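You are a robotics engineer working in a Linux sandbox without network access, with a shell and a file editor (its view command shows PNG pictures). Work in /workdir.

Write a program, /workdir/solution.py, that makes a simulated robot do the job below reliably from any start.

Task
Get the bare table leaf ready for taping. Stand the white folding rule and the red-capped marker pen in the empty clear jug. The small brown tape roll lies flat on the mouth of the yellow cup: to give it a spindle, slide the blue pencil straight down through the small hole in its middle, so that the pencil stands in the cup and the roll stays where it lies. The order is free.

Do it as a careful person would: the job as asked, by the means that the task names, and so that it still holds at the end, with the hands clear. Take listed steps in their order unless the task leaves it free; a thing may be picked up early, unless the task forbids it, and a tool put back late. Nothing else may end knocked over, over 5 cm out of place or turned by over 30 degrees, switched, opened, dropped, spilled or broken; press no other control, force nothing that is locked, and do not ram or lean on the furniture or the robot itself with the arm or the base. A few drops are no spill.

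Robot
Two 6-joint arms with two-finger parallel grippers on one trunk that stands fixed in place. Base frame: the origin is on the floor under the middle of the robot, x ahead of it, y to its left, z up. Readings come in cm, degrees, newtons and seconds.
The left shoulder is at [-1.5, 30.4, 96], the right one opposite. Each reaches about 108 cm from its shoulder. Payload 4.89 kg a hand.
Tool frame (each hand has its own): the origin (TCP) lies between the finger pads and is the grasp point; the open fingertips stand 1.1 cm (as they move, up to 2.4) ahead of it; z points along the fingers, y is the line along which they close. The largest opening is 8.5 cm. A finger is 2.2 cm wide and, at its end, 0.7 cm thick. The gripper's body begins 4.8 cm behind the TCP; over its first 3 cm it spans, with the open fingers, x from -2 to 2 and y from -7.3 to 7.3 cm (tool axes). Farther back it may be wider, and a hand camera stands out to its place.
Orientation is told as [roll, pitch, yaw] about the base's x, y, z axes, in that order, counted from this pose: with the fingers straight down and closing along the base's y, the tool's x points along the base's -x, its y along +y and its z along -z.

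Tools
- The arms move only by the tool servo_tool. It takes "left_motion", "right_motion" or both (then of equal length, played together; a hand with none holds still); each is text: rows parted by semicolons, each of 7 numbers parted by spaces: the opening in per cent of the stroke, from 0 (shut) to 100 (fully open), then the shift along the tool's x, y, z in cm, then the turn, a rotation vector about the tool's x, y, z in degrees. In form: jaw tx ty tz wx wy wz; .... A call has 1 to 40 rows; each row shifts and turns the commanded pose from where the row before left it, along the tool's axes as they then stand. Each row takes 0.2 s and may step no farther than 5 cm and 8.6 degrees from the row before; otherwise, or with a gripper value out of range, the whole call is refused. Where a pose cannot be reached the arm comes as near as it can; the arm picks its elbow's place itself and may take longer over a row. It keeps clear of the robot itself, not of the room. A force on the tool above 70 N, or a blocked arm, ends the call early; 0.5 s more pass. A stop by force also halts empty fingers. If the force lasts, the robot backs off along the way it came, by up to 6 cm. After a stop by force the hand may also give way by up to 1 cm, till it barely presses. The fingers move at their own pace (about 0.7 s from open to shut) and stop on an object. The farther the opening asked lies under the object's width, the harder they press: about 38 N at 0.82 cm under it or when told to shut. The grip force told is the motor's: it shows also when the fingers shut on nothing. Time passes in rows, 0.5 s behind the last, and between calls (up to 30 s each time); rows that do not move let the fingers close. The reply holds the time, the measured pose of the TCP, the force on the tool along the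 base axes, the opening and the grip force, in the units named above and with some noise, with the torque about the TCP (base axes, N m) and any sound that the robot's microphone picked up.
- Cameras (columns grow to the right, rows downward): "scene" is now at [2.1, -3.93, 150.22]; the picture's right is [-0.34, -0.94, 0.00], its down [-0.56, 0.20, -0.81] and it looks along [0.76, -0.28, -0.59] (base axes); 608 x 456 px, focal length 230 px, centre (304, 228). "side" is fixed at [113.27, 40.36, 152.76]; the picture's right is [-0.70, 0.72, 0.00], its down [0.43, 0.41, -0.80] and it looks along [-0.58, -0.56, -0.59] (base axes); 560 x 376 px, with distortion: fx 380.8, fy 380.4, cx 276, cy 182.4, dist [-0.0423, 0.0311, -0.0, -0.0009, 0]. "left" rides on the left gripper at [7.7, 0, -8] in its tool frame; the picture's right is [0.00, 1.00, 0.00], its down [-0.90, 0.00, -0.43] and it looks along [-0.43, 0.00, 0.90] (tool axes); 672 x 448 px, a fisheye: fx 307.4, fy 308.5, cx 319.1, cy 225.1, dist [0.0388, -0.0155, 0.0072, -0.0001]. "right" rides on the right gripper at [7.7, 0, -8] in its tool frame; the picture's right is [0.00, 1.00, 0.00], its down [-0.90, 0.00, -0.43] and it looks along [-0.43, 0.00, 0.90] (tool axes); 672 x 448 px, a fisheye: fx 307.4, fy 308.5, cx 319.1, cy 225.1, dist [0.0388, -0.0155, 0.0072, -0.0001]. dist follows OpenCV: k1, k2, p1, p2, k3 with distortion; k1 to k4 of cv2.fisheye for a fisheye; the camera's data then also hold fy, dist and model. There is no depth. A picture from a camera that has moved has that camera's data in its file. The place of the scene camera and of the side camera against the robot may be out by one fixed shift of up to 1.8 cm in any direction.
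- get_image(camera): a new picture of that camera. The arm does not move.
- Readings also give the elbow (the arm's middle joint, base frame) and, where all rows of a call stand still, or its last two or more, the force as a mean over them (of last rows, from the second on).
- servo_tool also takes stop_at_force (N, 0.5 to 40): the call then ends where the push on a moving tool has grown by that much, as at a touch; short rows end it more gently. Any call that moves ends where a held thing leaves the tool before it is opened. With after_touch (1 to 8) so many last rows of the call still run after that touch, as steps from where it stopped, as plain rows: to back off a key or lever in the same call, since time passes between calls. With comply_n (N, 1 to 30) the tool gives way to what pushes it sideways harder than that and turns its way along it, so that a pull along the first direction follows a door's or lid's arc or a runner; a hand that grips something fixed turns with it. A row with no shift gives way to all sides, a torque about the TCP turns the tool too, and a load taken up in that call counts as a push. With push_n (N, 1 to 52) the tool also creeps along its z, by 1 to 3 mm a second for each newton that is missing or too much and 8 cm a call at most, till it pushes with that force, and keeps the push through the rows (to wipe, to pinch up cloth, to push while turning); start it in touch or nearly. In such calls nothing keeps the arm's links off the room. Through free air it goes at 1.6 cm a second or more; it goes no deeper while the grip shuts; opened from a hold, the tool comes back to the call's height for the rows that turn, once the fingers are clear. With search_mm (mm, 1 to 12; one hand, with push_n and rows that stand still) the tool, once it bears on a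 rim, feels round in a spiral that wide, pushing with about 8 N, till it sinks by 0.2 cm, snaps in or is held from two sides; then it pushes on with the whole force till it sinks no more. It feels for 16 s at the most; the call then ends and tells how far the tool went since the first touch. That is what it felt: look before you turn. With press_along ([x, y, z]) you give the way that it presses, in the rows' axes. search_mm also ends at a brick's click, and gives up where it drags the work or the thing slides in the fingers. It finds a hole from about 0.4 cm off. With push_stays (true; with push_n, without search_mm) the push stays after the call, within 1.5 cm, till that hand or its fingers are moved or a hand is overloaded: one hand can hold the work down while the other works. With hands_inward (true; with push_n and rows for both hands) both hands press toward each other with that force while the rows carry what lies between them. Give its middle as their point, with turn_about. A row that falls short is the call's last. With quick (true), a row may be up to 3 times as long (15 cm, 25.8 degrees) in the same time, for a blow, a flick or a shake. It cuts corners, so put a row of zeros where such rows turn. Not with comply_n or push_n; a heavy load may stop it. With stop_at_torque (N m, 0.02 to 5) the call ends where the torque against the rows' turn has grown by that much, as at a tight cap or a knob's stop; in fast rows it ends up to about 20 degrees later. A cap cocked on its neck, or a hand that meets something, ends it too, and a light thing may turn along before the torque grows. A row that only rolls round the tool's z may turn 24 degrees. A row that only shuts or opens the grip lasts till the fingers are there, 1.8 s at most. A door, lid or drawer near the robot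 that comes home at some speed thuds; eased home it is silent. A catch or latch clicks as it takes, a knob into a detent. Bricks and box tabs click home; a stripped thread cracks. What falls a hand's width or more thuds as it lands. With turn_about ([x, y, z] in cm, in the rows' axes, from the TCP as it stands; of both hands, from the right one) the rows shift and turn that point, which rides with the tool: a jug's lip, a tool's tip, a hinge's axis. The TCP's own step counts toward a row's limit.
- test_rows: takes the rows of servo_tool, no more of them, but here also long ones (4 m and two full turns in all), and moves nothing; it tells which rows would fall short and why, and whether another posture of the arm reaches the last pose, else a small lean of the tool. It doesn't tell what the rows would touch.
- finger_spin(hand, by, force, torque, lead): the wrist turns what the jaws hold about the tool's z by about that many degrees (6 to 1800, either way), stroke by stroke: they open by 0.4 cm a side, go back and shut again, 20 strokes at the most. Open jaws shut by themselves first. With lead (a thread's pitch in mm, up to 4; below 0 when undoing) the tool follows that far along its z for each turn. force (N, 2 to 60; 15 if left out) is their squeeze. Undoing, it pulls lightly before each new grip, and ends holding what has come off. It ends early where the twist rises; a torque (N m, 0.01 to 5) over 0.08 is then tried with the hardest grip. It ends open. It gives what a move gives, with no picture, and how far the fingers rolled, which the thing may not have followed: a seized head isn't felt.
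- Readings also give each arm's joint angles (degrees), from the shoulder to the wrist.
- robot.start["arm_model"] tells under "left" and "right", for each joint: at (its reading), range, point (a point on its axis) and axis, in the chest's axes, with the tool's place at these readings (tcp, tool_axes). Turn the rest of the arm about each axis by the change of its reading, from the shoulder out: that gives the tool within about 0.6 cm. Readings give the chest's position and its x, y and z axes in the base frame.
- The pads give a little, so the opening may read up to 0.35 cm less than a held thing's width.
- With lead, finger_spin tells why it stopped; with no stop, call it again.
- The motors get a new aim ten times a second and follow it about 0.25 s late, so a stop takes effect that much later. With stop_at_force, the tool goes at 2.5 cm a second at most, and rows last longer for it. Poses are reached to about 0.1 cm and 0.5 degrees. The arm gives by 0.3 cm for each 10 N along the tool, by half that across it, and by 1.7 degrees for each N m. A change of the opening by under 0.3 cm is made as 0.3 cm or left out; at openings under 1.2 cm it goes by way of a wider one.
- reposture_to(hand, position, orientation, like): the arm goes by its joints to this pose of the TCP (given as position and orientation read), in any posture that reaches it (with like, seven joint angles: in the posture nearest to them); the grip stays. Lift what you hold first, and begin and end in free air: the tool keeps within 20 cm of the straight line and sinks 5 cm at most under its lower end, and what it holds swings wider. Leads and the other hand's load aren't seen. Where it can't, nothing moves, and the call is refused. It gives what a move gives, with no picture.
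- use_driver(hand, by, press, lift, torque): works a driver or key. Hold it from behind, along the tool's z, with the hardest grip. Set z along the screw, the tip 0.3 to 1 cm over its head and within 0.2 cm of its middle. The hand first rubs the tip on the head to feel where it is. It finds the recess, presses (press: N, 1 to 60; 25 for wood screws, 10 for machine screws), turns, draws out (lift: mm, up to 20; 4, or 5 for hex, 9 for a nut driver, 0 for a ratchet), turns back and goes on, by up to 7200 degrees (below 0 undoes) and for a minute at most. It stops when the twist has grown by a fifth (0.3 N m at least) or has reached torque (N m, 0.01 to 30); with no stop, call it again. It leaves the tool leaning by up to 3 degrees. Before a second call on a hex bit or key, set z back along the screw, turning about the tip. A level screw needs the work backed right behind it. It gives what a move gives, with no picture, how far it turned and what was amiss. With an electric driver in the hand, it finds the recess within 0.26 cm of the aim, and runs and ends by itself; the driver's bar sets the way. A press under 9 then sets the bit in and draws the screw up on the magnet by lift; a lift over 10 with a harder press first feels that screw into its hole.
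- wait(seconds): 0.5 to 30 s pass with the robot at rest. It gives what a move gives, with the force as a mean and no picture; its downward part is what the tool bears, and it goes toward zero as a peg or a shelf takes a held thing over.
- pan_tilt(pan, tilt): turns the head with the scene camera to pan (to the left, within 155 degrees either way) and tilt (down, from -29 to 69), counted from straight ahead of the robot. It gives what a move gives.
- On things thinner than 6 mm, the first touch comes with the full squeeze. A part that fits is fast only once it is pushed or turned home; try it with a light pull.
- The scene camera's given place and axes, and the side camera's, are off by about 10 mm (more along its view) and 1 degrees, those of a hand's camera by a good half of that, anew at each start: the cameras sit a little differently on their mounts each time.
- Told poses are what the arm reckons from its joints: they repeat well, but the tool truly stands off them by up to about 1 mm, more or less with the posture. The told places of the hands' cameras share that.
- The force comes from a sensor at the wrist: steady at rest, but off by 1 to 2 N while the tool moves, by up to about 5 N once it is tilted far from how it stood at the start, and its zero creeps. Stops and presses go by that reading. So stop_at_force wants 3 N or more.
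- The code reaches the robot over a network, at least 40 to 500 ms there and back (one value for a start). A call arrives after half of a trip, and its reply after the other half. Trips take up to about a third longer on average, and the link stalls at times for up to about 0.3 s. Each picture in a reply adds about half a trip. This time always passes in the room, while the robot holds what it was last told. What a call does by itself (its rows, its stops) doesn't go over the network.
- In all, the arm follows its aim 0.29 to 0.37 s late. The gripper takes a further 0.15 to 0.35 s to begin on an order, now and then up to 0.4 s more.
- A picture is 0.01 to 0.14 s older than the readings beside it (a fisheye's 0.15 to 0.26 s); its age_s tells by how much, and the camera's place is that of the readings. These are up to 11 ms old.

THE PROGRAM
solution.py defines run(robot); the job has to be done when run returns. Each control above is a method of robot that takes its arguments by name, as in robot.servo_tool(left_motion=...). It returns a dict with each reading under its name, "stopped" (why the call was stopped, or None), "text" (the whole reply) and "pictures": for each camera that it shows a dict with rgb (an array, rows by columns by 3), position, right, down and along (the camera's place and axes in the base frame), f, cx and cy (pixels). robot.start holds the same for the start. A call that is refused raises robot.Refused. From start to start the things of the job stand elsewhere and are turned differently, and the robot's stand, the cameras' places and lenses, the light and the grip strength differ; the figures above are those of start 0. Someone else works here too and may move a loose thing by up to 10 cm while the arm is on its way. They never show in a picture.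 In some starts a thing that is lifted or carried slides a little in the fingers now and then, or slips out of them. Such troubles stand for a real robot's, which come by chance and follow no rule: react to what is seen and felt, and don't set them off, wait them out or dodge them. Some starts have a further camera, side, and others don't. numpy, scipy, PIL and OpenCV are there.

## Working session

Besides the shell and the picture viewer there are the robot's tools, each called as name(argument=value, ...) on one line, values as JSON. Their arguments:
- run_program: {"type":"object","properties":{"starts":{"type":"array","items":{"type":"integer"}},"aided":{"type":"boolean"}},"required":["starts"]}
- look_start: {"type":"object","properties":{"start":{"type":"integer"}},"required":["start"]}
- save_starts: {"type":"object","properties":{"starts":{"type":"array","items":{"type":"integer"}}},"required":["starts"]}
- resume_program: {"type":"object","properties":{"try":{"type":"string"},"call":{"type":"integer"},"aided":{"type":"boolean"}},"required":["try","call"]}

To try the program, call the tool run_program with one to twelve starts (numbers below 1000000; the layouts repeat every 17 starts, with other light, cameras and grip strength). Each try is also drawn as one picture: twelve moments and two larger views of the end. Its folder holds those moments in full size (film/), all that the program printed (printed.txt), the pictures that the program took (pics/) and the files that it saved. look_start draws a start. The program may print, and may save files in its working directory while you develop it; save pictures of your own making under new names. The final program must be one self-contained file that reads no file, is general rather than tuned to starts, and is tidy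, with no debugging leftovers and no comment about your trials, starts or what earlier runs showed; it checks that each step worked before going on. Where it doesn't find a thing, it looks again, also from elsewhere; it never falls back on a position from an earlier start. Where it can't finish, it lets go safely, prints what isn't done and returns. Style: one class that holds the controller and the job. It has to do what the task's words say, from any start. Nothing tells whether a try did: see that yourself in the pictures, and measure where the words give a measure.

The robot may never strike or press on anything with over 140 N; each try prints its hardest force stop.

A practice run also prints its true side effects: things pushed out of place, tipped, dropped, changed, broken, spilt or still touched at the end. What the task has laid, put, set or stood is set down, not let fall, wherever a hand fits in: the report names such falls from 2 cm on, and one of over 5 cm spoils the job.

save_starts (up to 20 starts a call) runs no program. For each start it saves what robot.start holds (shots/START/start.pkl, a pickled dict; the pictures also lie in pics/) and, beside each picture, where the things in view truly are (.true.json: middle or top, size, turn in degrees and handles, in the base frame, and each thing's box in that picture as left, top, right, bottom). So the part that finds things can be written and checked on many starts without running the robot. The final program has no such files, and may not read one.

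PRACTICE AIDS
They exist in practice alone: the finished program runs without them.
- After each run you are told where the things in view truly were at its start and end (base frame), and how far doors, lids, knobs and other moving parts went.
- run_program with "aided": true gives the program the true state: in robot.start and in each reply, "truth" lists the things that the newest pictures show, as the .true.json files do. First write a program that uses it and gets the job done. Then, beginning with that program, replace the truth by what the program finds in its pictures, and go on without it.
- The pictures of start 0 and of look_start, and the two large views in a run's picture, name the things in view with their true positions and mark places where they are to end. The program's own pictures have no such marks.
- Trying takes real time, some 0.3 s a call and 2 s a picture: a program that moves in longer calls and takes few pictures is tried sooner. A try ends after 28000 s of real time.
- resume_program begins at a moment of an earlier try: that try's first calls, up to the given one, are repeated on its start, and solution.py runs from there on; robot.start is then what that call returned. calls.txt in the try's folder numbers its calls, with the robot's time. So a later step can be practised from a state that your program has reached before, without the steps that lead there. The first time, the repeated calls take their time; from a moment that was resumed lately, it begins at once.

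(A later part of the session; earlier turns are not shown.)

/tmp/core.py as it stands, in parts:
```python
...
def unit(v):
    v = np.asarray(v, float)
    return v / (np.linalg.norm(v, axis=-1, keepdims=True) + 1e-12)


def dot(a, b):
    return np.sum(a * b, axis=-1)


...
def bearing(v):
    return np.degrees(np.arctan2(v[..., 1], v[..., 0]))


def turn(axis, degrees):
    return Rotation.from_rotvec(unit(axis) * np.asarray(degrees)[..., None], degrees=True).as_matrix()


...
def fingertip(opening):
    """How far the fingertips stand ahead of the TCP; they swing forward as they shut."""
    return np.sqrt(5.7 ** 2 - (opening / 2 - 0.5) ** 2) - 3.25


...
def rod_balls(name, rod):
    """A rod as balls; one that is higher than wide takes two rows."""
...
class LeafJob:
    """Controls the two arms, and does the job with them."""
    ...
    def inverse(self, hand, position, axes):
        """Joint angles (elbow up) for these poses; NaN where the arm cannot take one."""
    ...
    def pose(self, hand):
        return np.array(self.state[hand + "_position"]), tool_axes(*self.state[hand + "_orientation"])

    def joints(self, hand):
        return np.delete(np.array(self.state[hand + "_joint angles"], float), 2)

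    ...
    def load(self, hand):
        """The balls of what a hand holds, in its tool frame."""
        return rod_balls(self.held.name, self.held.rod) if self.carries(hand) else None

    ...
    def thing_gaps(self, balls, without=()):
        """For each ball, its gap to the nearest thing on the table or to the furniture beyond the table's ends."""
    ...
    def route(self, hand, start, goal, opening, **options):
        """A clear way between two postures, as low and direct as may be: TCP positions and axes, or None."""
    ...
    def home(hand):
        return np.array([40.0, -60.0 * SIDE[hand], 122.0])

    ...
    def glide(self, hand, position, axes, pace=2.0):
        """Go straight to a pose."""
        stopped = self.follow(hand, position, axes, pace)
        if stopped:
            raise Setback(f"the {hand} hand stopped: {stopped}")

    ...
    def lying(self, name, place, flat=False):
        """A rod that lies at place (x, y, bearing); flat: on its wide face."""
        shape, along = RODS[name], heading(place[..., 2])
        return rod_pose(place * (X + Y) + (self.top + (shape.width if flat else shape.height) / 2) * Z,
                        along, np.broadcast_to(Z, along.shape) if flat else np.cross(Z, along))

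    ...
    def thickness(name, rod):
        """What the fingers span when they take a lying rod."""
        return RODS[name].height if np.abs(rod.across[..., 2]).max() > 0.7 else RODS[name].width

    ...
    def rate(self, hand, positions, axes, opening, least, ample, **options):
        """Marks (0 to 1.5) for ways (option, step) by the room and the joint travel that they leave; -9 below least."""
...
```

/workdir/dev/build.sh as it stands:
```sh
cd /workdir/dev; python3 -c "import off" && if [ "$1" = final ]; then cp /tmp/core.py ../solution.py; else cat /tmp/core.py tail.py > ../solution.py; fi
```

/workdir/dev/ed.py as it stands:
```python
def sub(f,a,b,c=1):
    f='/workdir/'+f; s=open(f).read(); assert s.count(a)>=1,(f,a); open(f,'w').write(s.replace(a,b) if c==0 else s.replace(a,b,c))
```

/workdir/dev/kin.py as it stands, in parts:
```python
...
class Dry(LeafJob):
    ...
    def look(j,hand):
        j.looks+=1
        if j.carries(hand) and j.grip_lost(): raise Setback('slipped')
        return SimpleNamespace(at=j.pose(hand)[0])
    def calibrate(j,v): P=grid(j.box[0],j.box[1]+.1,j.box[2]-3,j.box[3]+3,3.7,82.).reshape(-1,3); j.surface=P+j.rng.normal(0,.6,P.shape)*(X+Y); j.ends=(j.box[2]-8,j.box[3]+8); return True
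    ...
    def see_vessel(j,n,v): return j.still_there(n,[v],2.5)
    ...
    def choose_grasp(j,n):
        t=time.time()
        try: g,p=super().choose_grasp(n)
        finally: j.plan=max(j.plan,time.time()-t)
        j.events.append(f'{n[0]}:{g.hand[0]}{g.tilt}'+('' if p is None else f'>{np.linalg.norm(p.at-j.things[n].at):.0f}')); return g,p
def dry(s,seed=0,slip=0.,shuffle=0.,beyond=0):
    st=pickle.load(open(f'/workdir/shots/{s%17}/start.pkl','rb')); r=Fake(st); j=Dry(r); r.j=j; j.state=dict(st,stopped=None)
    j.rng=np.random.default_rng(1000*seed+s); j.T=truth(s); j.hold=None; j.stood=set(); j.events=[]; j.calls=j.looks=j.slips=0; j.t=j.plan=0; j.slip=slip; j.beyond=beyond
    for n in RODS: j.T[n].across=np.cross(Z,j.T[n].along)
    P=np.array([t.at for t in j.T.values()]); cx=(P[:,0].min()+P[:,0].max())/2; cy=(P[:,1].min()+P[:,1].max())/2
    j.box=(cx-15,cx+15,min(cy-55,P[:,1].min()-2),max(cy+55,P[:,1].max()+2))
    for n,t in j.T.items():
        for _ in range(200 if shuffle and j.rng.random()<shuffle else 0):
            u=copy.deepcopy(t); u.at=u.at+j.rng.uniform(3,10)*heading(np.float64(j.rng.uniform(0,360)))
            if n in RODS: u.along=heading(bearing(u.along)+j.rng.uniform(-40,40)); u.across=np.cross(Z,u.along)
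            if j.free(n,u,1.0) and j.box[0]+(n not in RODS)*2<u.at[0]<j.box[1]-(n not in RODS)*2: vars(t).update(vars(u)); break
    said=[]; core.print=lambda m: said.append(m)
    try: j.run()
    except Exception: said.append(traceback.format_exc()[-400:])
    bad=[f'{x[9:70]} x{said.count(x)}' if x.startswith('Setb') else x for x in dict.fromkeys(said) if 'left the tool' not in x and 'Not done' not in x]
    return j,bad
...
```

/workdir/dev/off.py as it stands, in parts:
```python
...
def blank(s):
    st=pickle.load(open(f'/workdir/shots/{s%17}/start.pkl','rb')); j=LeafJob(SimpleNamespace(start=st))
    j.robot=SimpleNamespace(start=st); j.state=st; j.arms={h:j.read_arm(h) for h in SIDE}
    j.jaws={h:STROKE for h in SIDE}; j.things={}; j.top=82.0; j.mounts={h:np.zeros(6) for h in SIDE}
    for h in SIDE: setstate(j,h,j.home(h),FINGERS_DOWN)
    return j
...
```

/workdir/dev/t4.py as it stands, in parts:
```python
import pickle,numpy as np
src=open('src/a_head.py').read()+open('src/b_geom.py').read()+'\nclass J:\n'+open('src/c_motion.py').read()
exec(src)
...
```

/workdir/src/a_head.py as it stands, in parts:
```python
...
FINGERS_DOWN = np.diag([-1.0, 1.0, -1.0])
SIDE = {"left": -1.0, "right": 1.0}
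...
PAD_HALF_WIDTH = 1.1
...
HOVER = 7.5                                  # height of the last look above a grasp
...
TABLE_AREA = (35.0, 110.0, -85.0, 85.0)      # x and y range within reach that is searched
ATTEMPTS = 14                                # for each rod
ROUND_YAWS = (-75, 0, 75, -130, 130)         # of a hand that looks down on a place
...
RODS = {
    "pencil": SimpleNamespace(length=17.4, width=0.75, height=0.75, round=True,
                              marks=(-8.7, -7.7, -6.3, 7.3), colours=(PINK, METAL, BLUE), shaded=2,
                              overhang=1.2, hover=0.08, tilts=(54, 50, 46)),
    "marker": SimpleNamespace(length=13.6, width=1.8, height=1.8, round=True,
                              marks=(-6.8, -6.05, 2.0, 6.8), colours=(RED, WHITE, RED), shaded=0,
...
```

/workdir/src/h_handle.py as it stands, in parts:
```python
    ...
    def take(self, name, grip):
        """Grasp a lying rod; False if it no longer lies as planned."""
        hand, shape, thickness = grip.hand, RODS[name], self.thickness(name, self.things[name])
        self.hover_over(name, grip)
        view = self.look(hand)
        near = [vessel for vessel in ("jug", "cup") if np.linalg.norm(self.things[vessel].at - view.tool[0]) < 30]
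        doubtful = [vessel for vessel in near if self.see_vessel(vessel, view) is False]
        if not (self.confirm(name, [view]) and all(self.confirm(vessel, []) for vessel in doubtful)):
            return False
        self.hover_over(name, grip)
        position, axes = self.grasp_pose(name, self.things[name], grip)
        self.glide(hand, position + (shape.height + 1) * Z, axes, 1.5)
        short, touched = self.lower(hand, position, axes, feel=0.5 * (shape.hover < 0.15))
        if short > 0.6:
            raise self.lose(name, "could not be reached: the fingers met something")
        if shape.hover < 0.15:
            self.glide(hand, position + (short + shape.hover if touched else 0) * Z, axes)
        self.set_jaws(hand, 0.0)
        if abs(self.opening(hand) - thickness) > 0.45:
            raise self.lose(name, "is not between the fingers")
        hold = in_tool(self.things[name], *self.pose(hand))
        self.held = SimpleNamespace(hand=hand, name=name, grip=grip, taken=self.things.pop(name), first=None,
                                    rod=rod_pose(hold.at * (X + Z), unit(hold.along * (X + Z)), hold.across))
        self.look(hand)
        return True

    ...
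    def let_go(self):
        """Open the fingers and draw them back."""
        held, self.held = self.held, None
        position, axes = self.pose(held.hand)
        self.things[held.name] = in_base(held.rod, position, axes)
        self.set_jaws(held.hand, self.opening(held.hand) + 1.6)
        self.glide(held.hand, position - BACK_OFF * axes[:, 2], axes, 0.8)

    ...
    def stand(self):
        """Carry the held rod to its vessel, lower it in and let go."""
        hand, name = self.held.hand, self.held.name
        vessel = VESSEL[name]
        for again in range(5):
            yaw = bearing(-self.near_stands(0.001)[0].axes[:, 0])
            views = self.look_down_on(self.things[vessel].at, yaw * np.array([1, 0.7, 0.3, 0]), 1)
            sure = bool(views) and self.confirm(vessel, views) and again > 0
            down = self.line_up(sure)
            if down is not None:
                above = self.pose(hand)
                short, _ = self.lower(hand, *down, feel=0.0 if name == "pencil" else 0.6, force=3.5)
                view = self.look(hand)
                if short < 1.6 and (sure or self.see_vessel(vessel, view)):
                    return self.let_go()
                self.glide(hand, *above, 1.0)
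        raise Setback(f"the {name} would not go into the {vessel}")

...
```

```bash
cd /workdir/dev; python3 - <<'EOF'
from ed import sub
sub('src/h_handle.py','(sure or self.see_vessel(vessel, view))','(sure or self.see_vessel(vessel, view) is not False)')
EOF
K='[0,9],0.01,0.3,0' Q=1 bash par.sh kin.py | cut -c1-190 | grep -v " ok .*slipped. x[12]$"; bash build.sh; sed -n '/def near_stands/,$p' ../src/h_handle.py
```

```text
0 0 FAIL 45s plan 0s p:l46 e 1283, in pick
    if self.take(name, grip):
       ~~~~~~~~~^^^^^^^^^^^^
  File "/tmp/core.py", line 1208, in take
    near = [vessel for vessel in ("jug", "cup") if np.linalg.norm(self.things[vessel].at - view.tool[0]) < 30]
                                                                                           ^^^^^^^^^
AttributeError: 'types.SimpleNamespace' object has no attribute 'tool'

0 9 FAIL 45s plan 0s p:l46 e 1283, in pick
    if self.take(name, grip):
       ~~~~~~~~~^^^^^^^^^^^^
  File "/tmp/core.py", line 1208, in take
    near = [vessel for vessel in ("jug", "cup") if np.linalg.norm(self.things[vessel].at - view.tool[0]) < 30]
                                                                                           ^^^^^^^^^
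AttributeError: 'types.SimpleNamespace' object has no attribute 'tool'

1 0 FAIL 44s plan 1s p:l0>5 e 1283, in pick
    if self.take(name, grip):
       ~~~~~~~~~^^^^^^^^^^^^
  File "/tmp/core.py", line 1208, in take
    near = [vessel for vessel in ("jug", "cup") if np.linalg.norm(self.things[vessel].at - view.tool[0]) < 30]
                                                                                           ^^^^^^^^^
AttributeError: 'types.SimpleNamespace' object has no attribute 'tool'

1 9 FAIL 44s plan 1s p:l0>0 e 1283, in pick
    if self.take(name, grip):
       ~~~~~~~~~^^^^^^^^^^^^
  File "/tmp/core.py", line 1208, in take
    near = [vessel for vessel in ("jug", "cup") if np.linalg.norm(self.things[vessel].at - view.tool[0]) < 30]
                                                                                           ^^^^^^^^^
AttributeError: 'types.SimpleNamespace' object has no attribute 'tool'

2 0 FAIL 44s plan 0s p:l54 e 1283, in pick
    if self.take(name, grip):
       ~~~~~~~~~^^^^^^^^^^^^
  File "/tmp/core.py", line 1208, in take
    near = [vessel for vessel in ("jug", "cup") if np.linalg.norm(self.things[vessel].at - view.tool[0]) < 30]
                                                                                           ^^^^^^^^^
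AttributeError: 'types.SimpleNamespace' object has no attribute 'tool'

2 9 FAIL 44s plan 0s p:l54 e 1283, in pick
    if self.take(name, grip):
       ~~~~~~~~~^^^^^^^^^^^^
  File "/tmp/core.py", line 1208, in take
    near = [vessel for vessel in ("jug", "cup") if np.linalg.norm(self.things[vessel].at - view.tool[0]) < 30]
                                                                                           ^^^^^^^^^
AttributeError: 'types.SimpleNamespace' object has no attribute 'tool'

3 0 FAIL 44s plan 1s p:l0>0 e 1283, in pick
    if self.take(name, grip):
       ~~~~~~~~~^^^^^^^^^^^^
  File "/tmp/core.py", line 1208, in take
    near = [vessel for vessel in ("jug", "cup") if np.linalg.norm(self.things[vessel].at - view.tool[0]) < 30]
                                                                                           ^^^^^^^^^
AttributeError: 'types.SimpleNamespace' object has no attribute 'tool'

3 9 FAIL 44s plan 1s p:l0>0 e 1283, in pick
    if self.take(name, grip):
       ~~~~~~~~~^^^^^^^^^^^^
  File "/tmp/core.py", line 1208, in take
    near = [vessel for vessel in ("jug", "cup") if np.linalg.norm(self.things[vessel].at - view.tool[0]) < 30]
                                                                                           ^^^^^^^^^
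AttributeError: 'types.SimpleNamespace' object has no attribute 'tool'

4 0 FAIL 44s plan 1s p:l0>0 e 1283, in pick
    if self.take(name, grip):
       ~~~~~~~~~^^^^^^^^^^^^
  File "/tmp/core.py", line 1208, in take
    near = [vessel for vessel in ("jug", "cup") if np.linalg.norm(self.things[vessel].at - view.tool[0]) < 30]
                                                                                           ^^^^^^^^^
AttributeError: 'types.SimpleNamespace' object has no attribute 'tool'

4 9 FAIL 43s plan 1s p:r0>3 e 1283, in pick
    if self.take(name, grip):
       ~~~~~~~~~^^^^^^^^^^^^
  File "/tmp/core.py", line 1208, in take
    near = [vessel for vessel in ("jug", "cup") if np.linalg.norm(self.things[vessel].at - view.tool[0]) < 30]
                                                                                           ^^^^^^^^^
AttributeError: 'types.SimpleNamespace' object has no attribute 'tool'

5 0 FAIL 44s plan 0s p:l54 e 1283, in pick
    if self.take(name, grip):
       ~~~~~~~~~^^^^^^^^^^^^
  File "/tmp/core.py", line 1208, in take
    near = [vessel for vessel in ("jug", "cup") if np.linalg.norm(self.things[vessel].at - view.tool[0]) < 30]
                                                                                           ^^^^^^^^^
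AttributeError: 'types.SimpleNamespace' object has no attribute 'tool'

5 9 FAIL 45s plan 0s p:l54 e 1283, in pick
    if self.take(name, grip):
       ~~~~~~~~~^^^^^^^^^^^^
  File "/tmp/core.py", line 1208, in take
    near = [vessel for vessel in ("jug", "cup") if np.linalg.norm(self.things[vessel].at - view.tool[0]) < 30]
                                                                                           ^^^^^^^^^
AttributeError: 'types.SimpleNamespace' object has no attribute 'tool'

6 0 FAIL 43s plan 1s p:l0>0 e 1283, in pick
    if self.take(name, grip):
       ~~~~~~~~~^^^^^^^^^^^^
  File "/tmp/core.py", line 1208, in take
    near = [vessel for vessel in ("jug", "cup") if np.linalg.norm(self.things[vessel].at - view.tool[0]) < 30]
                                                                                           ^^^^^^^^^
AttributeError: 'types.SimpleNamespace' object has no attribute 'tool'

6 9 FAIL 44s plan 1s p:l0>5 e 1283, in pick
    if self.take(name, grip):
       ~~~~~~~~~^^^^^^^^^^^^
  File "/tmp/core.py", line 1208, in take
    near = [vessel for vessel in ("jug", "cup") if np.linalg.norm(self.things[vessel].at - view.tool[0]) < 30]
                                                                                           ^^^^^^^^^
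AttributeError: 'types.SimpleNamespace' object has no attribute 'tool'

7 0 FAIL 45s plan 1s p:l0>0 e 1283, in pick
    if self.take(name, grip):
       ~~~~~~~~~^^^^^^^^^^^^
  File "/tmp/core.py", line 1208, in take
    near = [vessel for vessel in ("jug", "cup") if np.linalg.norm(self.things[vessel].at - view.tool[0]) < 30]
                                                                                           ^^^^^^^^^
AttributeError: 'types.SimpleNamespace' object has no attribute 'tool'

7 9 FAIL 45s plan 1s p:l0>0 e 1283, in pick
    if self.take(name, grip):
       ~~~~~~~~~^^^^^^^^^^^^
  File "/tmp/core.py", line 1208, in take
    near = [vessel for vessel in ("jug", "cup") if np.linalg.norm(self.things[vessel].at - view.tool[0]) < 30]
                                                                                           ^^^^^^^^^
AttributeError: 'types.SimpleNamespace' object has no attribute 'tool'

8 0 FAIL 44s plan 0s p:l54 e 1283, in pick
    if self.take(name, grip):
       ~~~~~~~~~^^^^^^^^^^^^
  File "/tmp/core.py", line 1208, in take
    near = [vessel for vessel in ("jug", "cup") if np.linalg.norm(self.things[vessel].at - view.tool[0]) < 30]
                                                                                           ^^^^^^^^^
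AttributeError: 'types.SimpleNamespace' object has no attribute 'tool'

8 9 FAIL 44s plan 0s p:l54 e 1283, in pick
    if self.take(name, grip):
       ~~~~~~~~~^^^^^^^^^^^^
  File "/tmp/core.py", line 1208, in take
    near = [vessel for vessel in ("jug", "cup") if np.linalg.norm(self.things[vessel].at - view.tool[0]) < 30]
                                                                                           ^^^^^^^^^
AttributeError: 'types.SimpleNamespace' object has no attribute 'tool'

9 0 FAIL 46s plan 0s p:l54 e 1283, in pick
    if self.take(name, grip):
       ~~~~~~~~~^^^^^^^^^^^^
  File "/tmp/core.py", line 1208, in take
    near = [vessel for vessel in ("jug", "cup") if np.linalg.norm(self.things[vessel].at - view.tool[0]) < 30]
                                                                                           ^^^^^^^^^
AttributeError: 'types.SimpleNamespace' object has no attribute 'tool'

9 9 FAIL 46s plan 0s p:l54 e 1283, in pick
    if self.take(name, grip):
       ~~~~~~~~~^^^^^^^^^^^^
  File "/tmp/core.py", line 1208, in take
    near = [vessel for vessel in ("jug", "cup") if np.linalg.norm(self.things[vessel].at - view.tool[0]) < 30]
                                                                                           ^^^^^^^^^
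AttributeError: 'types.SimpleNamespace' object has no attribute 'tool'

10 0 FAIL 43s plan 0s p:l46 e 1283, in pick
    if self.take(name, grip):
       ~~~~~~~~~^^^^^^^^^^^^
  File "/tmp/core.py", line 1208, in take
    near = [vessel for vessel in ("jug", "cup") if np.linalg.norm(self.things[vessel].at - view.tool[0]) < 30]
                                                                                           ^^^^^^^^^
AttributeError: 'types.SimpleNamespace' object has no attribute 'tool'

10 9 FAIL 43s plan 0s p:l46 e 1283, in pick
    if self.take(name, grip):
       ~~~~~~~~~^^^^^^^^^^^^
  File "/tmp/core.py", line 1208, in take
    near = [vessel for vessel in ("jug", "cup") if np.linalg.norm(self.things[vessel].at - view.tool[0]) < 30]
                                                                                           ^^^^^^^^^
AttributeError: 'types.SimpleNamespace' object has no attribute 'tool'

11 0 FAIL 44s plan 0s p:r50 e 1283, in pick
    if self.take(name, grip):
       ~~~~~~~~~^^^^^^^^^^^^
  File "/tmp/core.py", line 1208, in take
    near = [vessel for vessel in ("jug", "cup") if np.linalg.norm(self.things[vessel].at - view.tool[0]) < 30]
                                                                                           ^^^^^^^^^
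AttributeError: 'types.SimpleNamespace' object has no attribute 'tool'

11 9 FAIL 43s plan 0s p:r46 e 1283, in pick
    if self.take(name, grip):
       ~~~~~~~~~^^^^^^^^^^^^
  File "/tmp/core.py", line 1208, in take
    near = [vessel for vessel in ("jug", "cup") if np.linalg.norm(self.things[vessel].at - view.tool[0]) < 30]
                                                                                           ^^^^^^^^^
AttributeError: 'types.SimpleNamespace' object has no attribute 'tool'

12 0 FAIL 43s plan 1s p:l0>0 e 1283, in pick
    if self.take(name, grip):
       ~~~~~~~~~^^^^^^^^^^^^
  File "/tmp/core.py", line 1208, in take
    near = [vessel for vessel in ("jug", "cup") if np.linalg.norm(self.things[vessel].at - view.tool[0]) < 30]
                                                                                           ^^^^^^^^^
AttributeError: 'types.SimpleNamespace' object has no attribute 'tool'

12 9 FAIL 43s plan 0s p:l54 e 1283, in pick
    if self.take(name, grip):
       ~~~~~~~~~^^^^^^^^^^^^
  File "/tmp/core.py", line 1208, in take
    near = [vessel for vessel in ("jug", "cup") if np.linalg.norm(self.things[vessel].at - view.tool[0]) < 30]
                                                                                           ^^^^^^^^^
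AttributeError: 'types.SimpleNamespace' object has no attribute 'tool'

13 0 FAIL 43s plan 1s p:l0>0 e 1283, in pick
    if self.take(name, grip):
       ~~~~~~~~~^^^^^^^^^^^^
  File "/tmp/core.py", line 1208, in take
    near = [vessel for vessel in ("jug", "cup") if np.linalg.norm(self.things[vessel].at - view.tool[0]) < 30]
                                                                                           ^^^^^^^^^
AttributeError: 'types.SimpleNamespace' object has no attribute 'tool'

13 9 FAIL 44s plan 1s p:l0>0 e 1283, in pick
    if self.take(name, grip):
       ~~~~~~~~~^^^^^^^^^^^^
  File "/tmp/core.py", line 1208, in take
    near = [vessel for vessel in ("jug", "cup") if np.linalg.norm(self.things[vessel].at - view.tool[0]) < 30]
                                                                                           ^^^^^^^^^
AttributeError: 'types.SimpleNamespace' object has no attribute 'tool'

14 0 FAIL 45s plan 0s p:l50 e 1283, in pick
    if self.take(name, grip):
       ~~~~~~~~~^^^^^^^^^^^^
  File "/tmp/core.py", line 1208, in take
    near = [vessel for vessel in ("jug", "cup") if np.linalg.norm(self.things[vessel].at - view.tool[0]) < 30]
                                                                                           ^^^^^^^^^
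AttributeError: 'types.SimpleNamespace' object has no attribute 'tool'

14 9 FAIL 45s plan 0s p:l50 e 1283, in pick
    if self.take(name, grip):
       ~~~~~~~~~^^^^^^^^^^^^
  File "/tmp/core.py", line 1208, in take
    near = [vessel for vessel in ("jug", "cup") if np.linalg.norm(self.things[vessel].at - view.tool[0]) < 30]
                                                                                           ^^^^^^^^^
AttributeError: 'types.SimpleNamespace' object has no attribute 'tool'

15 0 FAIL 44s plan 1s p:l0>6 e 1283, in pick
    if self.take(name, grip):
       ~~~~~~~~~^^^^^^^^^^^^
  File "/tmp/core.py", line 1208, in take
    near = [vessel for vessel in ("jug", "cup") if np.linalg.norm(self.things[vessel].at - view.tool[0]) < 30]
                                                                                           ^^^^^^^^^
AttributeError: 'types.SimpleNamespace' object has no attribute 'tool'

15 9 FAIL 44s plan 1s p:l0>4 e 1283, in pick
    if self.take(name, grip):
       ~~~~~~~~~^^^^^^^^^^^^
  File "/tmp/core.py", line 1208, in take
    near = [vessel for vessel in ("jug", "cup") if np.linalg.norm(self.things[vessel].at - view.tool[0]) < 30]
                                                                                           ^^^^^^^^^
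AttributeError: 'types.SimpleNamespace' object has no attribute 'tool'

16 0 FAIL 43s plan 0s p:l50 e 1283, in pick
    if self.take(name, grip):
       ~~~~~~~~~^^^^^^^^^^^^
  File "/tmp/core.py", line 1208, in take
    near = [vessel for vessel in ("jug", "cup") if np.linalg.norm(self.things[vessel].at - view.tool[0]) < 30]
                                                                                           ^^^^^^^^^
AttributeError: 'types.SimpleNamespace' object has no attribute 'tool'

16 9 FAIL 43s plan 1s p:l0>0 e 1283, in pick
    if self.take(name, grip):
       ~~~~~~~~~^^^^^^^^^^^^
  File "/tmp/core.py", line 1208, in take
    near = [vessel for vessel in ("jug", "cup") if np.linalg.norm(self.things[vessel].at - view.tool[0]) < 30]
                                                                                           ^^^^^^^^^
AttributeError: 'types.SimpleNamespace' object has no attribute 'tool'

    def near_stands(self, reluctance):
        """The ways to stand the held rod, best first, with a mark off for each degree that a joint has to turn."""
        hand = self.held.hand
        options = self.stand_options(hand, self.held.name, self.held.rod)
        if not options:
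            raise Setback(f"there is no way to stand the {self.held.name} as it is held")
        for option in options:
            option.joints = self.inverse(hand, option.above, option.axes)
            option.mark -= reluctance * np.abs(option.joints - self.joints(hand)).max()
        return sorted(options, key=lambda option: -option.mark)[:12]

    def line_up(self, sure):
        """Bring the held rod over its vessel by sight; returns the pose to lower it to, or None if the vessel is gone."""
        hand, name = self.held.hand, self.held.name
        vessel = self.things[VESSEL[name]]
        for reluctance in (0.002, 0.02, 0.02, 0.02, 0.02):
            option = next((option for option in self.near_stands(reluctance) if self.way_to(hand, option.joints)), None)
            if option is None:
                break
            self.travel(hand, option.above, option.axes)
            tip, place = self.free_end(name, self.held.rod)[0], vessel.at
            view = self.look(hand)
            if (name == "pencil" or name == "marker" and not sure) and not self.still_there(VESSEL[name], [view]):
                return None
            off = option.axes @ (self.free_end(name, self.held.rod)[0] - tip) - (vessel.at - place)
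            if np.linalg.norm(off[:2]) < (0.15 if name == "pencil" else 0.6):
                return option.down - off * (X + Y), option.axes
        raise Setback(f"the {name} could not be lined up")

    def stand(self):
        """Carry the held rod to its vessel, lower it in and let go."""
        hand, name = self.held.hand, self.held.name
        vessel = VESSEL[name]
        for again in range(5):
            yaw = bearing(-self.near_stands(0.001)[0].axes[:, 0])
            views = self.look_down_on(self.things[vessel].at, yaw * np.array([1, 0.7, 0.3, 0]), 1)
            sure = bool(views) and self.confirm(vessel, views) and again > 0
            down = self.line_up(sure)
            if down is not None:
                above = self.pose(hand)
                short, _ = self.lower(hand, *down, feel=0.0 if name == "pencil" else 0.6, force=3.5)
                view = self.look(hand)
                if short < 1.6 and (sure or self.see_vessel(vessel, view) is not False):
                    return self.let_go()
                self.glide(hand, *above, 1.0)
        raise Setback(f"the {name} would not go into the {vessel}")

    # ------------------------------------------------------------------ the job

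    def in_place(self, name):
        """Look from above whether a rod stands in its vessel."""
        vessel = VESSEL[name]
        views = self.look_down_on(self.things[vessel].at, count=3)
        if not self.confirm(vessel, views):
            views = self.look_down_on(self.things[vessel].at, count=3)
        if not views:
            raise Setback(f"no hand can look into the {vessel}")
        if self.see_pencil_in_roll(views) if name == "pencil" else self.find_standing(name, views):
            self.done.add(name)
            if name == "pencil":
                self.things.pop(name, None)
        return name in self.done

    def clear_hands(self):
        """Put back what is still held, and raise the open hands."""
        if self.held and not self.grip_lost():
            self.put_back()
        if self.held:
            self.hints[self.held.name] = in_base(self.held.rod, *self.pose(self.held.hand)).at
            self.held = None
        for hand in SIDE:
            if self.jaws[hand] == 0:
                self.set_jaws(hand, min(self.opening(hand) + JAW_PLAY, STROKE))
            self.rise(hand, CLEAR)

    def put_in(self, name):
        """One attempt to get a rod from wherever it is into its vessel."""
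        self.clear_hands()
        for thing in ("jug", "cup", name):
            if thing not in self.things:
                self.locate(thing)
        if name in self.done:
            return
        self.pick(name)
        self.stand()
        if not self.in_place(name):
            raise self.lose(name, f"does not show in the {VESSEL[name]}")

    def attempt(self, step, *arguments):
        """Run a step; tells whether it went through."""
        try:
            step(*arguments)
            return True
        except (Setback, self.robot.Refused) as setback:
            print(f"Setback: {setback}.")
            if not (self.held and self.grip_lost()):
                self.failed.append(self.chosen)
            self.chosen = None
            return False

    def run(self):
        for name in RODS:
            most_surveys = self.surveys + 4
            for _ in range(ATTEMPTS):
                if name not in self.done and self.surveys < most_surveys:
                    self.attempt(self.put_in, name)
        any(self.attempt(self.clear_hands) for _ in range(3))
        for hand in SIDE:
            self.attempt(self.go_home, hand)
        for name in RODS.keys() - self.done:
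            print(f"Not done: the {name} does not stand in the {VESSEL[name]}.")
```

```bash
cd /workdir/dev; python3 - <<'EOF'
from ed import sub
sub('dev/kin.py','SimpleNamespace(at=j.pose(hand)[0])','SimpleNamespace(at=j.pose(hand)[0],tool=j.pose(hand))')
sub('dev/kin.py',"traceback.format_exc()[-400:]","traceback.format_exc()[-160:].replace('\\n',' ')")
sub('src/h_handle.py','''        for name in RODS:
            most_surveys = self.surveys + 4
''','''        for name in [*RODS] * 2:             # what cannot be done at first may be easier once the rest is out of the way
            most_surveys = self.surveys + 2
''')
sub('src/a_head.py','ATTEMPTS = 14                                # for each rod','ATTEMPTS = 10                                # for each rod, in each of two rounds')
sub('src/h_handle.py','''            option.mark -= reluctance * np.abs(option.joints - self.joints(hand)).max()
''','''            option.mark -= reluctance * np.abs(option.joints - self.joints(hand)).max()
            option.mark -= sum(np.linalg.norm(option.down - place) < 2.0 for place in self.held.blocked)
''')
sub('src/h_handle.py','''first=None,
                                    rod=''','''first=None, blocked=[],
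                                    rod=''')
sub('src/h_handle.py','''                    return self.let_go()
                self.glide(hand, *above, 1.0)
''','''                    return self.let_go()
                if short >= 1.6 and vessel == "jug":
                    self.held.blocked.append(down[0])
                self.glide(hand, *above, 1.0)
''')
sub('src/h_handle.py','''        """The ways to stand the held rod, best first, with a mark off for each degree that a joint has to turn."""''','''        """The best ways to stand the held rod, with marks off for turning a joint far and for ways that were blocked."""''')
EOF
K='[0,9],0.01,0.3,0' Q=1 bash par.sh kin.py | cut -c1-190 | grep -v " ok .*slipped. x[12]$" | head -8; bash build.sh; grep -h -A1 "line_up .* = (" ../runs/01[345]*/log.txt ../runs/01[02]*/log.txt >/dev/null; grep -h "lower (" ../runs/01*/log.txt | sed 's/.*= (\([-0-9.]*\),.*/\1/' | sort -n | tail -8 | tr '\n' ' '
```

```text
5 9 FAIL 129s plan 1s p:l54 r:r50 no hand can take the marker where it lies. x20
10 0 FAIL 220s plan 1s p:l46 m:l50>6 m:r50 drop m(77,-21,114) r:r50 drop r(58,-23,-65) no hand can take the marker where it lies. x19
0.30 0.33 0.33 0.35 0.37 0.44 0.45 0.68 
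```

run_program(starts=[56,57,58,59,60,61,62,63,64,65,66,67], aided=true)

```text
start 56: the program ran to its end; ended at 453 s after 203 calls; force stops 0; side effects: none; picture: runs/016_start56/film.png
truly, at the start (base frame, cm): marker pen middle [77.7, 15.6, 82.9], turned 147.0 degrees; measuring jug middle [76.8, -2.5, 89.2], turned 87.0 degrees; folding rule middle [68.2, -24.7, 83.7], turned 88.0 degrees; pencil middle [78.2, 46.2, 82.4], turned -83.0 degrees; wetting cup middle [58.1, 24.9, 90.3], turned 38.0 degrees; small tape roll middle [58.1, 24.9, 99.3], turned 38.0 degrees
truly, at the end (base frame, cm): marker pen middle [79.1, -4.6, 88.9], turned -13.0 degrees; measuring jug middle [76.8, -2.5, 89.2], turned 87.0 degrees; folding rule middle [74.6, -7.8, 94.1], turned 56.0 degrees; pencil middle [58.3, 25.0, 91.0], turned -176.0 degrees; wetting cup middle [58.1, 24.9, 90.3], turned 38.0 degrees; brown trimmed offcut middle [46.4, -77.2, 86.1], turned 90.0 degrees; pale trimmed offcut middle [57.8, -77.2, 86.1], turned 90.0 degrees
slip x3; slid rule 0.7

start 57: the program ran to its end; ended at 415 s after 178 calls; force stops 0; side effects: none; picture: runs/016_start57/film.png
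truly, at the start (base frame, cm): marker pen middle [80.6, 9.4, 82.9], turned -145.0 degrees; measuring jug middle [65.3, -3.9, 89.2], turned -173.0 degrees; folding rule middle [62.2, -29.1, 83.7], turned -93.0 degrees; pencil middle [79.3, 60.9, 82.4], turned -176.0 degrees; wetting cup middle [70.7, 31.9, 90.3], turned -175.0 degrees; small tape roll middle [70.7, 31.9, 99.3], turned -175.0 degrees
truly, at the end (base frame, cm): marker pen middle [66.8, -1.3, 89.0], turned 92.0 degrees; measuring jug middle [65.3, -3.9, 89.2], turned -172.0 degrees; folding rule middle [64.4, -7.2, 94.2], turned -123.0 degrees; pencil middle [70.5, 32.1, 91.0], turned -37.0 degrees; wetting cup middle [70.7, 31.9, 90.3], turned -175.0 degrees; brown trimmed offcut middle [46.4, -77.2, 86.1], turned 90.0 degrees; pale trimmed offcut middle [57.8, -77.2, 86.1], turned 90.0 degrees

start 58: the program ran to its end; ended at 661 s after 302 calls; force stops 0; side effects: none; picture: runs/016_start58/film.png
truly, at the start (base frame, cm): marker pen middle [60.6, -11.9, 82.9], turned 5.0 degrees; measuring jug middle [72.0, -34.8, 89.2], turned -154.0 degrees; folding rule middle [64.2, -48.6, 83.7], turned 170.0 degrees; pencil middle [56.8, 6.7, 82.4], turned -179.0 degrees; wetting cup middle [78.2, 11.8, 90.3], turned -111.0 degrees; small tape roll middle [78.2, 11.8, 99.3], turned -111.0 degrees
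truly, at the end (base frame, cm): marker pen middle [74.5, -32.1, 89.0], turned -123.0 degrees; measuring jug middle [72.0, -34.8, 89.2], turned -154.0 degrees; folding rule middle [69.8, -36.4, 94.2], turned -155.0 degrees; pencil middle [78.0, 11.8, 91.0], turned -155.0 degrees; wetting cup middle [78.2, 11.8, 90.3], turned -111.0 degrees; brown trimmed offcut middle [41.4, -77.2, 86.1], turned 90.0 degrees; pale trimmed offcut middle [52.8, -77.2, 86.1], turned 90.0 degrees
slip x7

start 59: the program ran to its end; ended at 345 s after 144 calls; force stops 0; side effects: none; picture: runs/016_start59/film.png
truly, at the start (base frame, cm): marker pen middle [55.6, 0.7, 82.9], turned 131.0 degrees; measuring jug middle [68.8, -21.5, 89.2], turned -42.0 degrees; folding rule middle [70.5, -49.0, 83.7], turned 50.0 degrees; pencil middle [79.5, 32.1, 82.4], turned 94.0 degrees; wetting cup middle [63.1, 14.5, 90.3], turned -136.0 degrees; small tape roll middle [63.1, 14.5, 99.3], turned -137.0 degrees
truly, at the end (base frame, cm): marker pen middle [69.5, -18.9, 89.0], turned 47.0 degrees; measuring jug middle [68.8, -21.5, 89.2], turned -42.0 degrees; folding rule middle [64.1, -22.5, 94.2], turned 25.0 degrees; pencil middle [63.1, 14.6, 91.0], turned 122.0 degrees; wetting cup middle [63.1, 14.5, 90.3], turned -137.0 degrees; brown trimmed offcut middle [41.4, -87.2, 86.1], turned 90.0 degrees

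start 60: the program ran to its end; ended at 331 s after 147 calls; force stops 0; side effects: none; picture: runs/016_start60/film.png
truly, at the start (base frame, cm): marker pen middle [51.0, 17.1, 82.9], turned -49.0 degrees; measuring jug middle [68.0, 8.5, 89.2], turned 18.0 degrees; folding rule middle [64.6, -28.3, 83.7], turned -143.0 degrees; pencil middle [51.8, 52.5, 82.4], turned -22.0 degrees; wetting cup middle [68.7, 25.0, 90.3], turned -148.0 degrees; small tape roll middle [68.7, 25.0, 99.3], turned -148.0 degrees
truly, at the end (base frame, cm): marker pen middle [67.8, 10.6, 89.1], turned -118.0 degrees; measuring jug middle [68.0, 8.5, 89.2], turned 18.0 degrees; folding rule middle [64.9, 4.5, 94.2], turned -128.0 degrees; pencil middle [68.9, 24.9, 91.0], turned 171.0 degrees; wetting cup middle [68.7, 25.0, 90.3], turned -148.0 degrees; brown trimmed offcut middle [36.4, -87.2, 86.1], turned 90.0 degrees
slid pencil 0.5

start 61: the program ran to its end; ended at 314 s after 150 calls; force stops 0; side effects: none; picture: runs/016_start61/film.png
truly, at the start (base frame, cm): marker pen middle [75.7, -9.1, 82.9], turned 2.0 degrees; measuring jug middle [77.4, -33.5, 89.2], turned 96.0 degrees; folding rule middle [57.9, -31.6, 83.7], turned 77.0 degrees; pencil middle [61.8, 40.5, 82.4], turned 121.0 degrees; wetting cup middle [80.0, -16.4, 90.3], turned -79.0 degrees
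truly, at the end (base frame, cm): marker pen middle [79.4, -32.9, 89.1], turned -134.0 degrees; measuring jug middle [77.4, -33.5, 89.2], turned 96.0 degrees; folding rule middle [73.8, -36.6, 94.1], turned -155.0 degrees; pencil middle [79.9, -16.7, 91.0], turned 96.0 degrees; wetting cup middle [80.0, -16.4, 90.3], turned -79.0 degrees; brown trimmed offcut middle [46.4, -82.2, 86.1], turned 90.0 degrees

start 62: the program ran to its end; ended at 306 s after 144 calls; force stops 0; side effects: none; picture: runs/016_start62/film.png
truly, at the start (base frame, cm): marker pen middle [58.4, -36.1, 82.9], turned 88.0 degrees; measuring jug middle [80.0, -38.8, 89.2], turned -7.0 degrees; folding rule middle [76.2, -58.8, 83.7], turned 30.0 degrees; pencil middle [80.0, 17.5, 82.4], turned 103.0 degrees; wetting cup middle [64.4, 0.0, 90.3], turned 93.0 degrees; small tape roll middle [64.4, 0.0, 99.3], turned 93.0 degrees
truly, at the end (base frame, cm): marker pen middle [80.0, -41.2, 89.1], turned 120.0 degrees; measuring jug middle [80.0, -38.8, 89.2], turned -7.0 degrees; folding rule middle [81.9, -36.4, 94.2], turned -149.0 degrees; pencil middle [64.6, -0.1, 91.0], turned 121.0 degrees; wetting cup middle [64.4, 0.0, 90.3], turned 93.0 degrees

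start 63: the program ran to its end; ended at 337 s after 160 calls; force stops 0; side effects: none; picture: runs/016_start63/film.png
truly, at the start (base frame, cm): marker pen middle [65.5, 6.8, 82.9], turned 96.0 degrees; measuring jug middle [77.8, -16.2, 89.2], turned 28.0 degrees; folding rule middle [61.8, -38.0, 83.7], turned -38.0 degrees; pencil middle [59.8, 48.5, 82.4], turned 159.0 degrees; wetting cup middle [64.1, 34.2, 90.3], turned -90.0 degrees
truly, at the end (base frame, cm): marker pen middle [78.2, -15.1, 89.0], turned 47.0 degrees; measuring jug middle [77.8, -16.2, 89.2], turned 28.0 degrees; folding rule middle [72.5, -15.9, 94.1], turned -13.0 degrees; pencil middle [64.0, 34.1, 91.0], turned 134.0 degrees; wetting cup middle [64.1, 34.2, 90.3], turned -90.0 degrees; small tape roll middle [64.1, 34.2, 99.3], turned -90.0 degrees; brown trimmed offcut middle [46.4, -82.2, 86.1], turned 90.0 degrees

start 64: the program ran to its end; ended at 349 s after 165 calls; force stops 0; side effects: none; picture: runs/016_start64/film.png
truly, at the start (base frame, cm): marker pen middle [52.7, -26.5, 82.9], turned -148.0 degrees; measuring jug middle [68.9, -44.7, 89.2], turned -79.0 degrees; folding rule middle [48.8, -48.7, 83.7], turned 88.0 degrees; pencil middle [48.3, 22.0, 82.4], turned 130.0 degrees; wetting cup middle [64.6, -2.4, 90.3], turned 165.0 degrees; small tape roll middle [64.6, -2.4, 99.3], turned 165.0 degrees
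truly, at the end (base frame, cm): marker pen middle [70.5, -41.1, 89.1], turned -135.0 degrees; measuring jug middle [68.9, -44.7, 89.2], turned -79.0 degrees; folding rule middle [64.8, -44.8, 94.1], turned -158.0 degrees; pencil middle [64.6, -2.7, 91.0], turned 119.0 degrees; wetting cup middle [64.6, -2.4, 90.3], turned 165.0 degrees; brown trimmed offcut middle [36.4, -77.2, 86.1], turned 90.0 degrees; pale trimmed offcut middle [47.8, -77.2, 86.1], turned 90.0 degrees; short tan trimmed offcut middle [59.3, -77.2, 86.1], turned 90.0 degrees

start 65: the program ran to its end; ended at 324 s after 150 calls; force stops 0; side effects: none; picture: runs/016_start65/film.png
truly, at the start (base frame, cm): marker pen middle [57.0, -31.3, 82.9], turned 83.0 degrees; measuring jug middle [79.1, -14.7, 89.2], turned 90.0 degrees; folding rule middle [70.6, -30.5, 83.7], turned 92.0 degrees; pencil middle [81.0, 25.9, 82.4], turned -35.0 degrees; wetting cup middle [59.9, 8.2, 90.3], turned -169.0 degrees; small tape roll middle [59.9, 8.2, 99.3], turned -169.0 degrees
truly, at the end (base frame, cm): marker pen middle [81.2, -18.1, 89.1], turned 134.0 degrees; measuring jug middle [79.1, -14.7, 89.2], turned 90.0 degrees; folding rule middle [79.8, -12.1, 94.2], turned -100.0 degrees; pencil middle [59.9, 8.1, 91.0], turned -162.0 degrees; wetting cup middle [59.9, 8.2, 90.3], turned -169.0 degrees; brown trimmed offcut middle [46.4, -82.2, 86.1], turned 90.0 degrees

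start 66: the program ran to its end; ended at 359 s after 162 calls; force stops 0; side effects: none; picture: runs/016_start66/film.png
truly, at the start (base frame, cm): marker pen middle [57.1, 8.2, 82.9], turned 73.0 degrees; measuring jug middle [73.5, -13.5, 89.2], turned -162.0 degrees; folding rule middle [56.8, -30.5, 83.7], turned 154.0 degrees; pencil middle [72.7, 21.6, 82.4], turned 158.0 degrees; wetting cup middle [75.4, 7.6, 90.3], turned 82.0 degrees; small tape roll middle [75.4, 7.6, 99.3], turned 81.0 degrees
truly, at the end (base frame, cm): marker pen middle [77.0, -15.1, 89.1], turned 134.0 degrees; measuring jug middle [73.5, -13.5, 89.2], turned -162.0 degrees; folding rule middle [76.9, -9.2, 94.2], turned -114.0 degrees; pencil middle [75.6, 7.3, 91.0], turned 116.0 degrees; wetting cup middle [75.4, 7.6, 90.3], turned 82.0 degrees; brown trimmed offcut middle [41.4, -77.2, 86.1], turned 90.0 degrees; pale trimmed offcut middle [52.8, -77.2, 86.1], turned 90.0 degrees

start 67: the program ran to its end; ended at 442 s after 199 calls; force stops 0; side effects: none; picture: runs/016_start67/film.png
truly, at the start (base frame, cm): marker pen middle [63.8, 4.4, 82.9], turned 86.0 degrees; measuring jug middle [77.9, 6.0, 89.2], turned 127.0 degrees; folding rule middle [60.9, -31.2, 83.7], turned 106.0 degrees; pencil middle [66.1, 46.2, 82.4], turned 136.0 degrees; wetting cup middle [83.7, 46.5, 90.3], turned 151.0 degrees
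truly, at the end (base frame, cm): marker pen middle [80.9, 7.0, 89.1], turned -137.0 degrees; measuring jug middle [77.9, 6.0, 89.2], turned 127.0 degrees; folding rule middle [79.8, 0.6, 94.1], turned -83.0 degrees; pencil middle [83.9, 46.2, 91.0], turned 108.0 degrees; wetting cup middle [83.7, 46.5, 90.3], turned 151.0 degrees; brown trimmed offcut middle [46.4, -82.2, 86.1], turned 90.0 degrees
slip x2
```

```bash
cd /workdir/dev; cat > /tmp/push.py <<'EOF'
    def choose_push(self, name):
        """A short push with shut fingers that swings one end of a rod out into the open: hand, axes, start and end."""
        rod, shape, pushes = self.things[name], RODS[name], []
        tilt, yaw = np.array([(tilt, yaw) for tilt in (0, 20, 35, 50) for yaw in range(0, 360, 30)], float).T
        axes = turn(Z, yaw) @ turn(Y, -tilt) @ FINGERS_DOWN
        corner = fingertip(0) * axes[..., 2] - PAD_HALF_WIDTH * axes[..., 0] * (tilt > 0)[:, None]
        for end, side, far in product((-1, 1), (-1, 1), (4.0, 7.0)):
            arm, way = end * rod.along, side * np.cross(Z, rod.along)
            pivot, lever = rod.at - 0.3 * shape.length * arm, 0.8 * shape.length - 2.5
            swung = unit(lever * arm + np.linspace(0.3, 1, 4)[:, None] * far * way)
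            middles = pivot + 0.3 * shape.length * swung
            balls = rod_balls(name, self.lying(name, np.column_stack([middles[:, :2], bearing(swung)])))
            gaps = self.thing_gaps(balls, (name,))
            gain = gaps[-1].mean() - self.thing_gaps(rod_balls(name, rod), (name,)).mean() + 0.7 * (rod.at - middles[-1])[0]
            if gaps.min() < -0.3 or gain < 0:
                continue
            touch = (pivot + lever * arm) * (X + Y) + (self.top + 0.25) * Z - self.thickness(name, rod) / 2 * way
            path = touch + np.array([(-2.5, HOVER), (-2.5, HOVER / 2), (-2.5, 0), (far / 2 - 1, 0), (far - 1, 0), (far - 1, HOVER)]) @ [way, Z]
            for hand in SIDE:
                marks = self.rate(hand, path - corner[:, None], axes, 0.0, 0.3, 2.0, without=(name,))
                pushes += [(marks[k] + 0.3 * gain, hand, axes[k], path - corner[k]) for k in np.flatnonzero(marks > 0)]
        for _, hand, axes, path in sorted(pushes, key=lambda push: -push[0])[:12]:
            ends = self.inverse(hand, np.array([self.home(hand), path[0]]), np.array([FINGERS_DOWN, axes]))
            if self.route(hand, *ends, 0.0, parked=True):
                return hand, axes, path
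        return None
EOF
cat > t23.py <<'EOF'
from kin import *
import textwrap
exec(textwrap.dedent(open('/tmp/push.py').read())); LeafJob.choose_push=choose_push
for s,n,things,surf in pickle.load(open('stuck.pkl','rb')):
    j=blank(s); j.things=things; j.surface=surf; out=[]
    for k in range(5):
        try: j.choose_grasp(n); out.append('OK'); break
        except Setback: pass
        r=j.choose_push(n)
        if r is None: out.append('none'); break
        h,ax,path=r; rod=j.things[n]; L=RODS[n].length; tip=path[4]+fingertip(0)*ax[:,2]; way=unit(path[4]-path[2])
        arm=rod.along*np.sign(dot(tip-rod.at,rod.along)); far=np.linalg.norm(path[4]-path[2])-1.5; pivot=rod.at-.3*L*arm; sw=unit((.8*L-2.5)*arm+far*way)
        j.things[n]=j.lying(n,np.append((pivot+.3*L*sw)[:2],bearing(sw*np.sign(dot(arm,rod.along))))); out.append(f'{h[0]}{np.degrees(np.arccos(-ax[2,2])):.0f}/{far:.0f}')
    print(s,n,*out)
EOF
python3 t23.py 2>&1 | tail -20
```

```text
0 marker r35/7 r20/7 OK
0 pencil l20/4 OK
1 marker r20/7 r35/7 OK
3 pencil l35/7 l35/4 none
3 pencil l35/4 none
3 marker r20/7 OK
3 rule OK
6 marker r35/4 OK
13 marker none
14 marker r35/7 r20/7 OK
14 pencil r35/4 l20/7 OK
15 marker none
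15 marker r35/4 none
16 pencil OK
16 marker r35/7 r35/7 OK
16 marker OK
```

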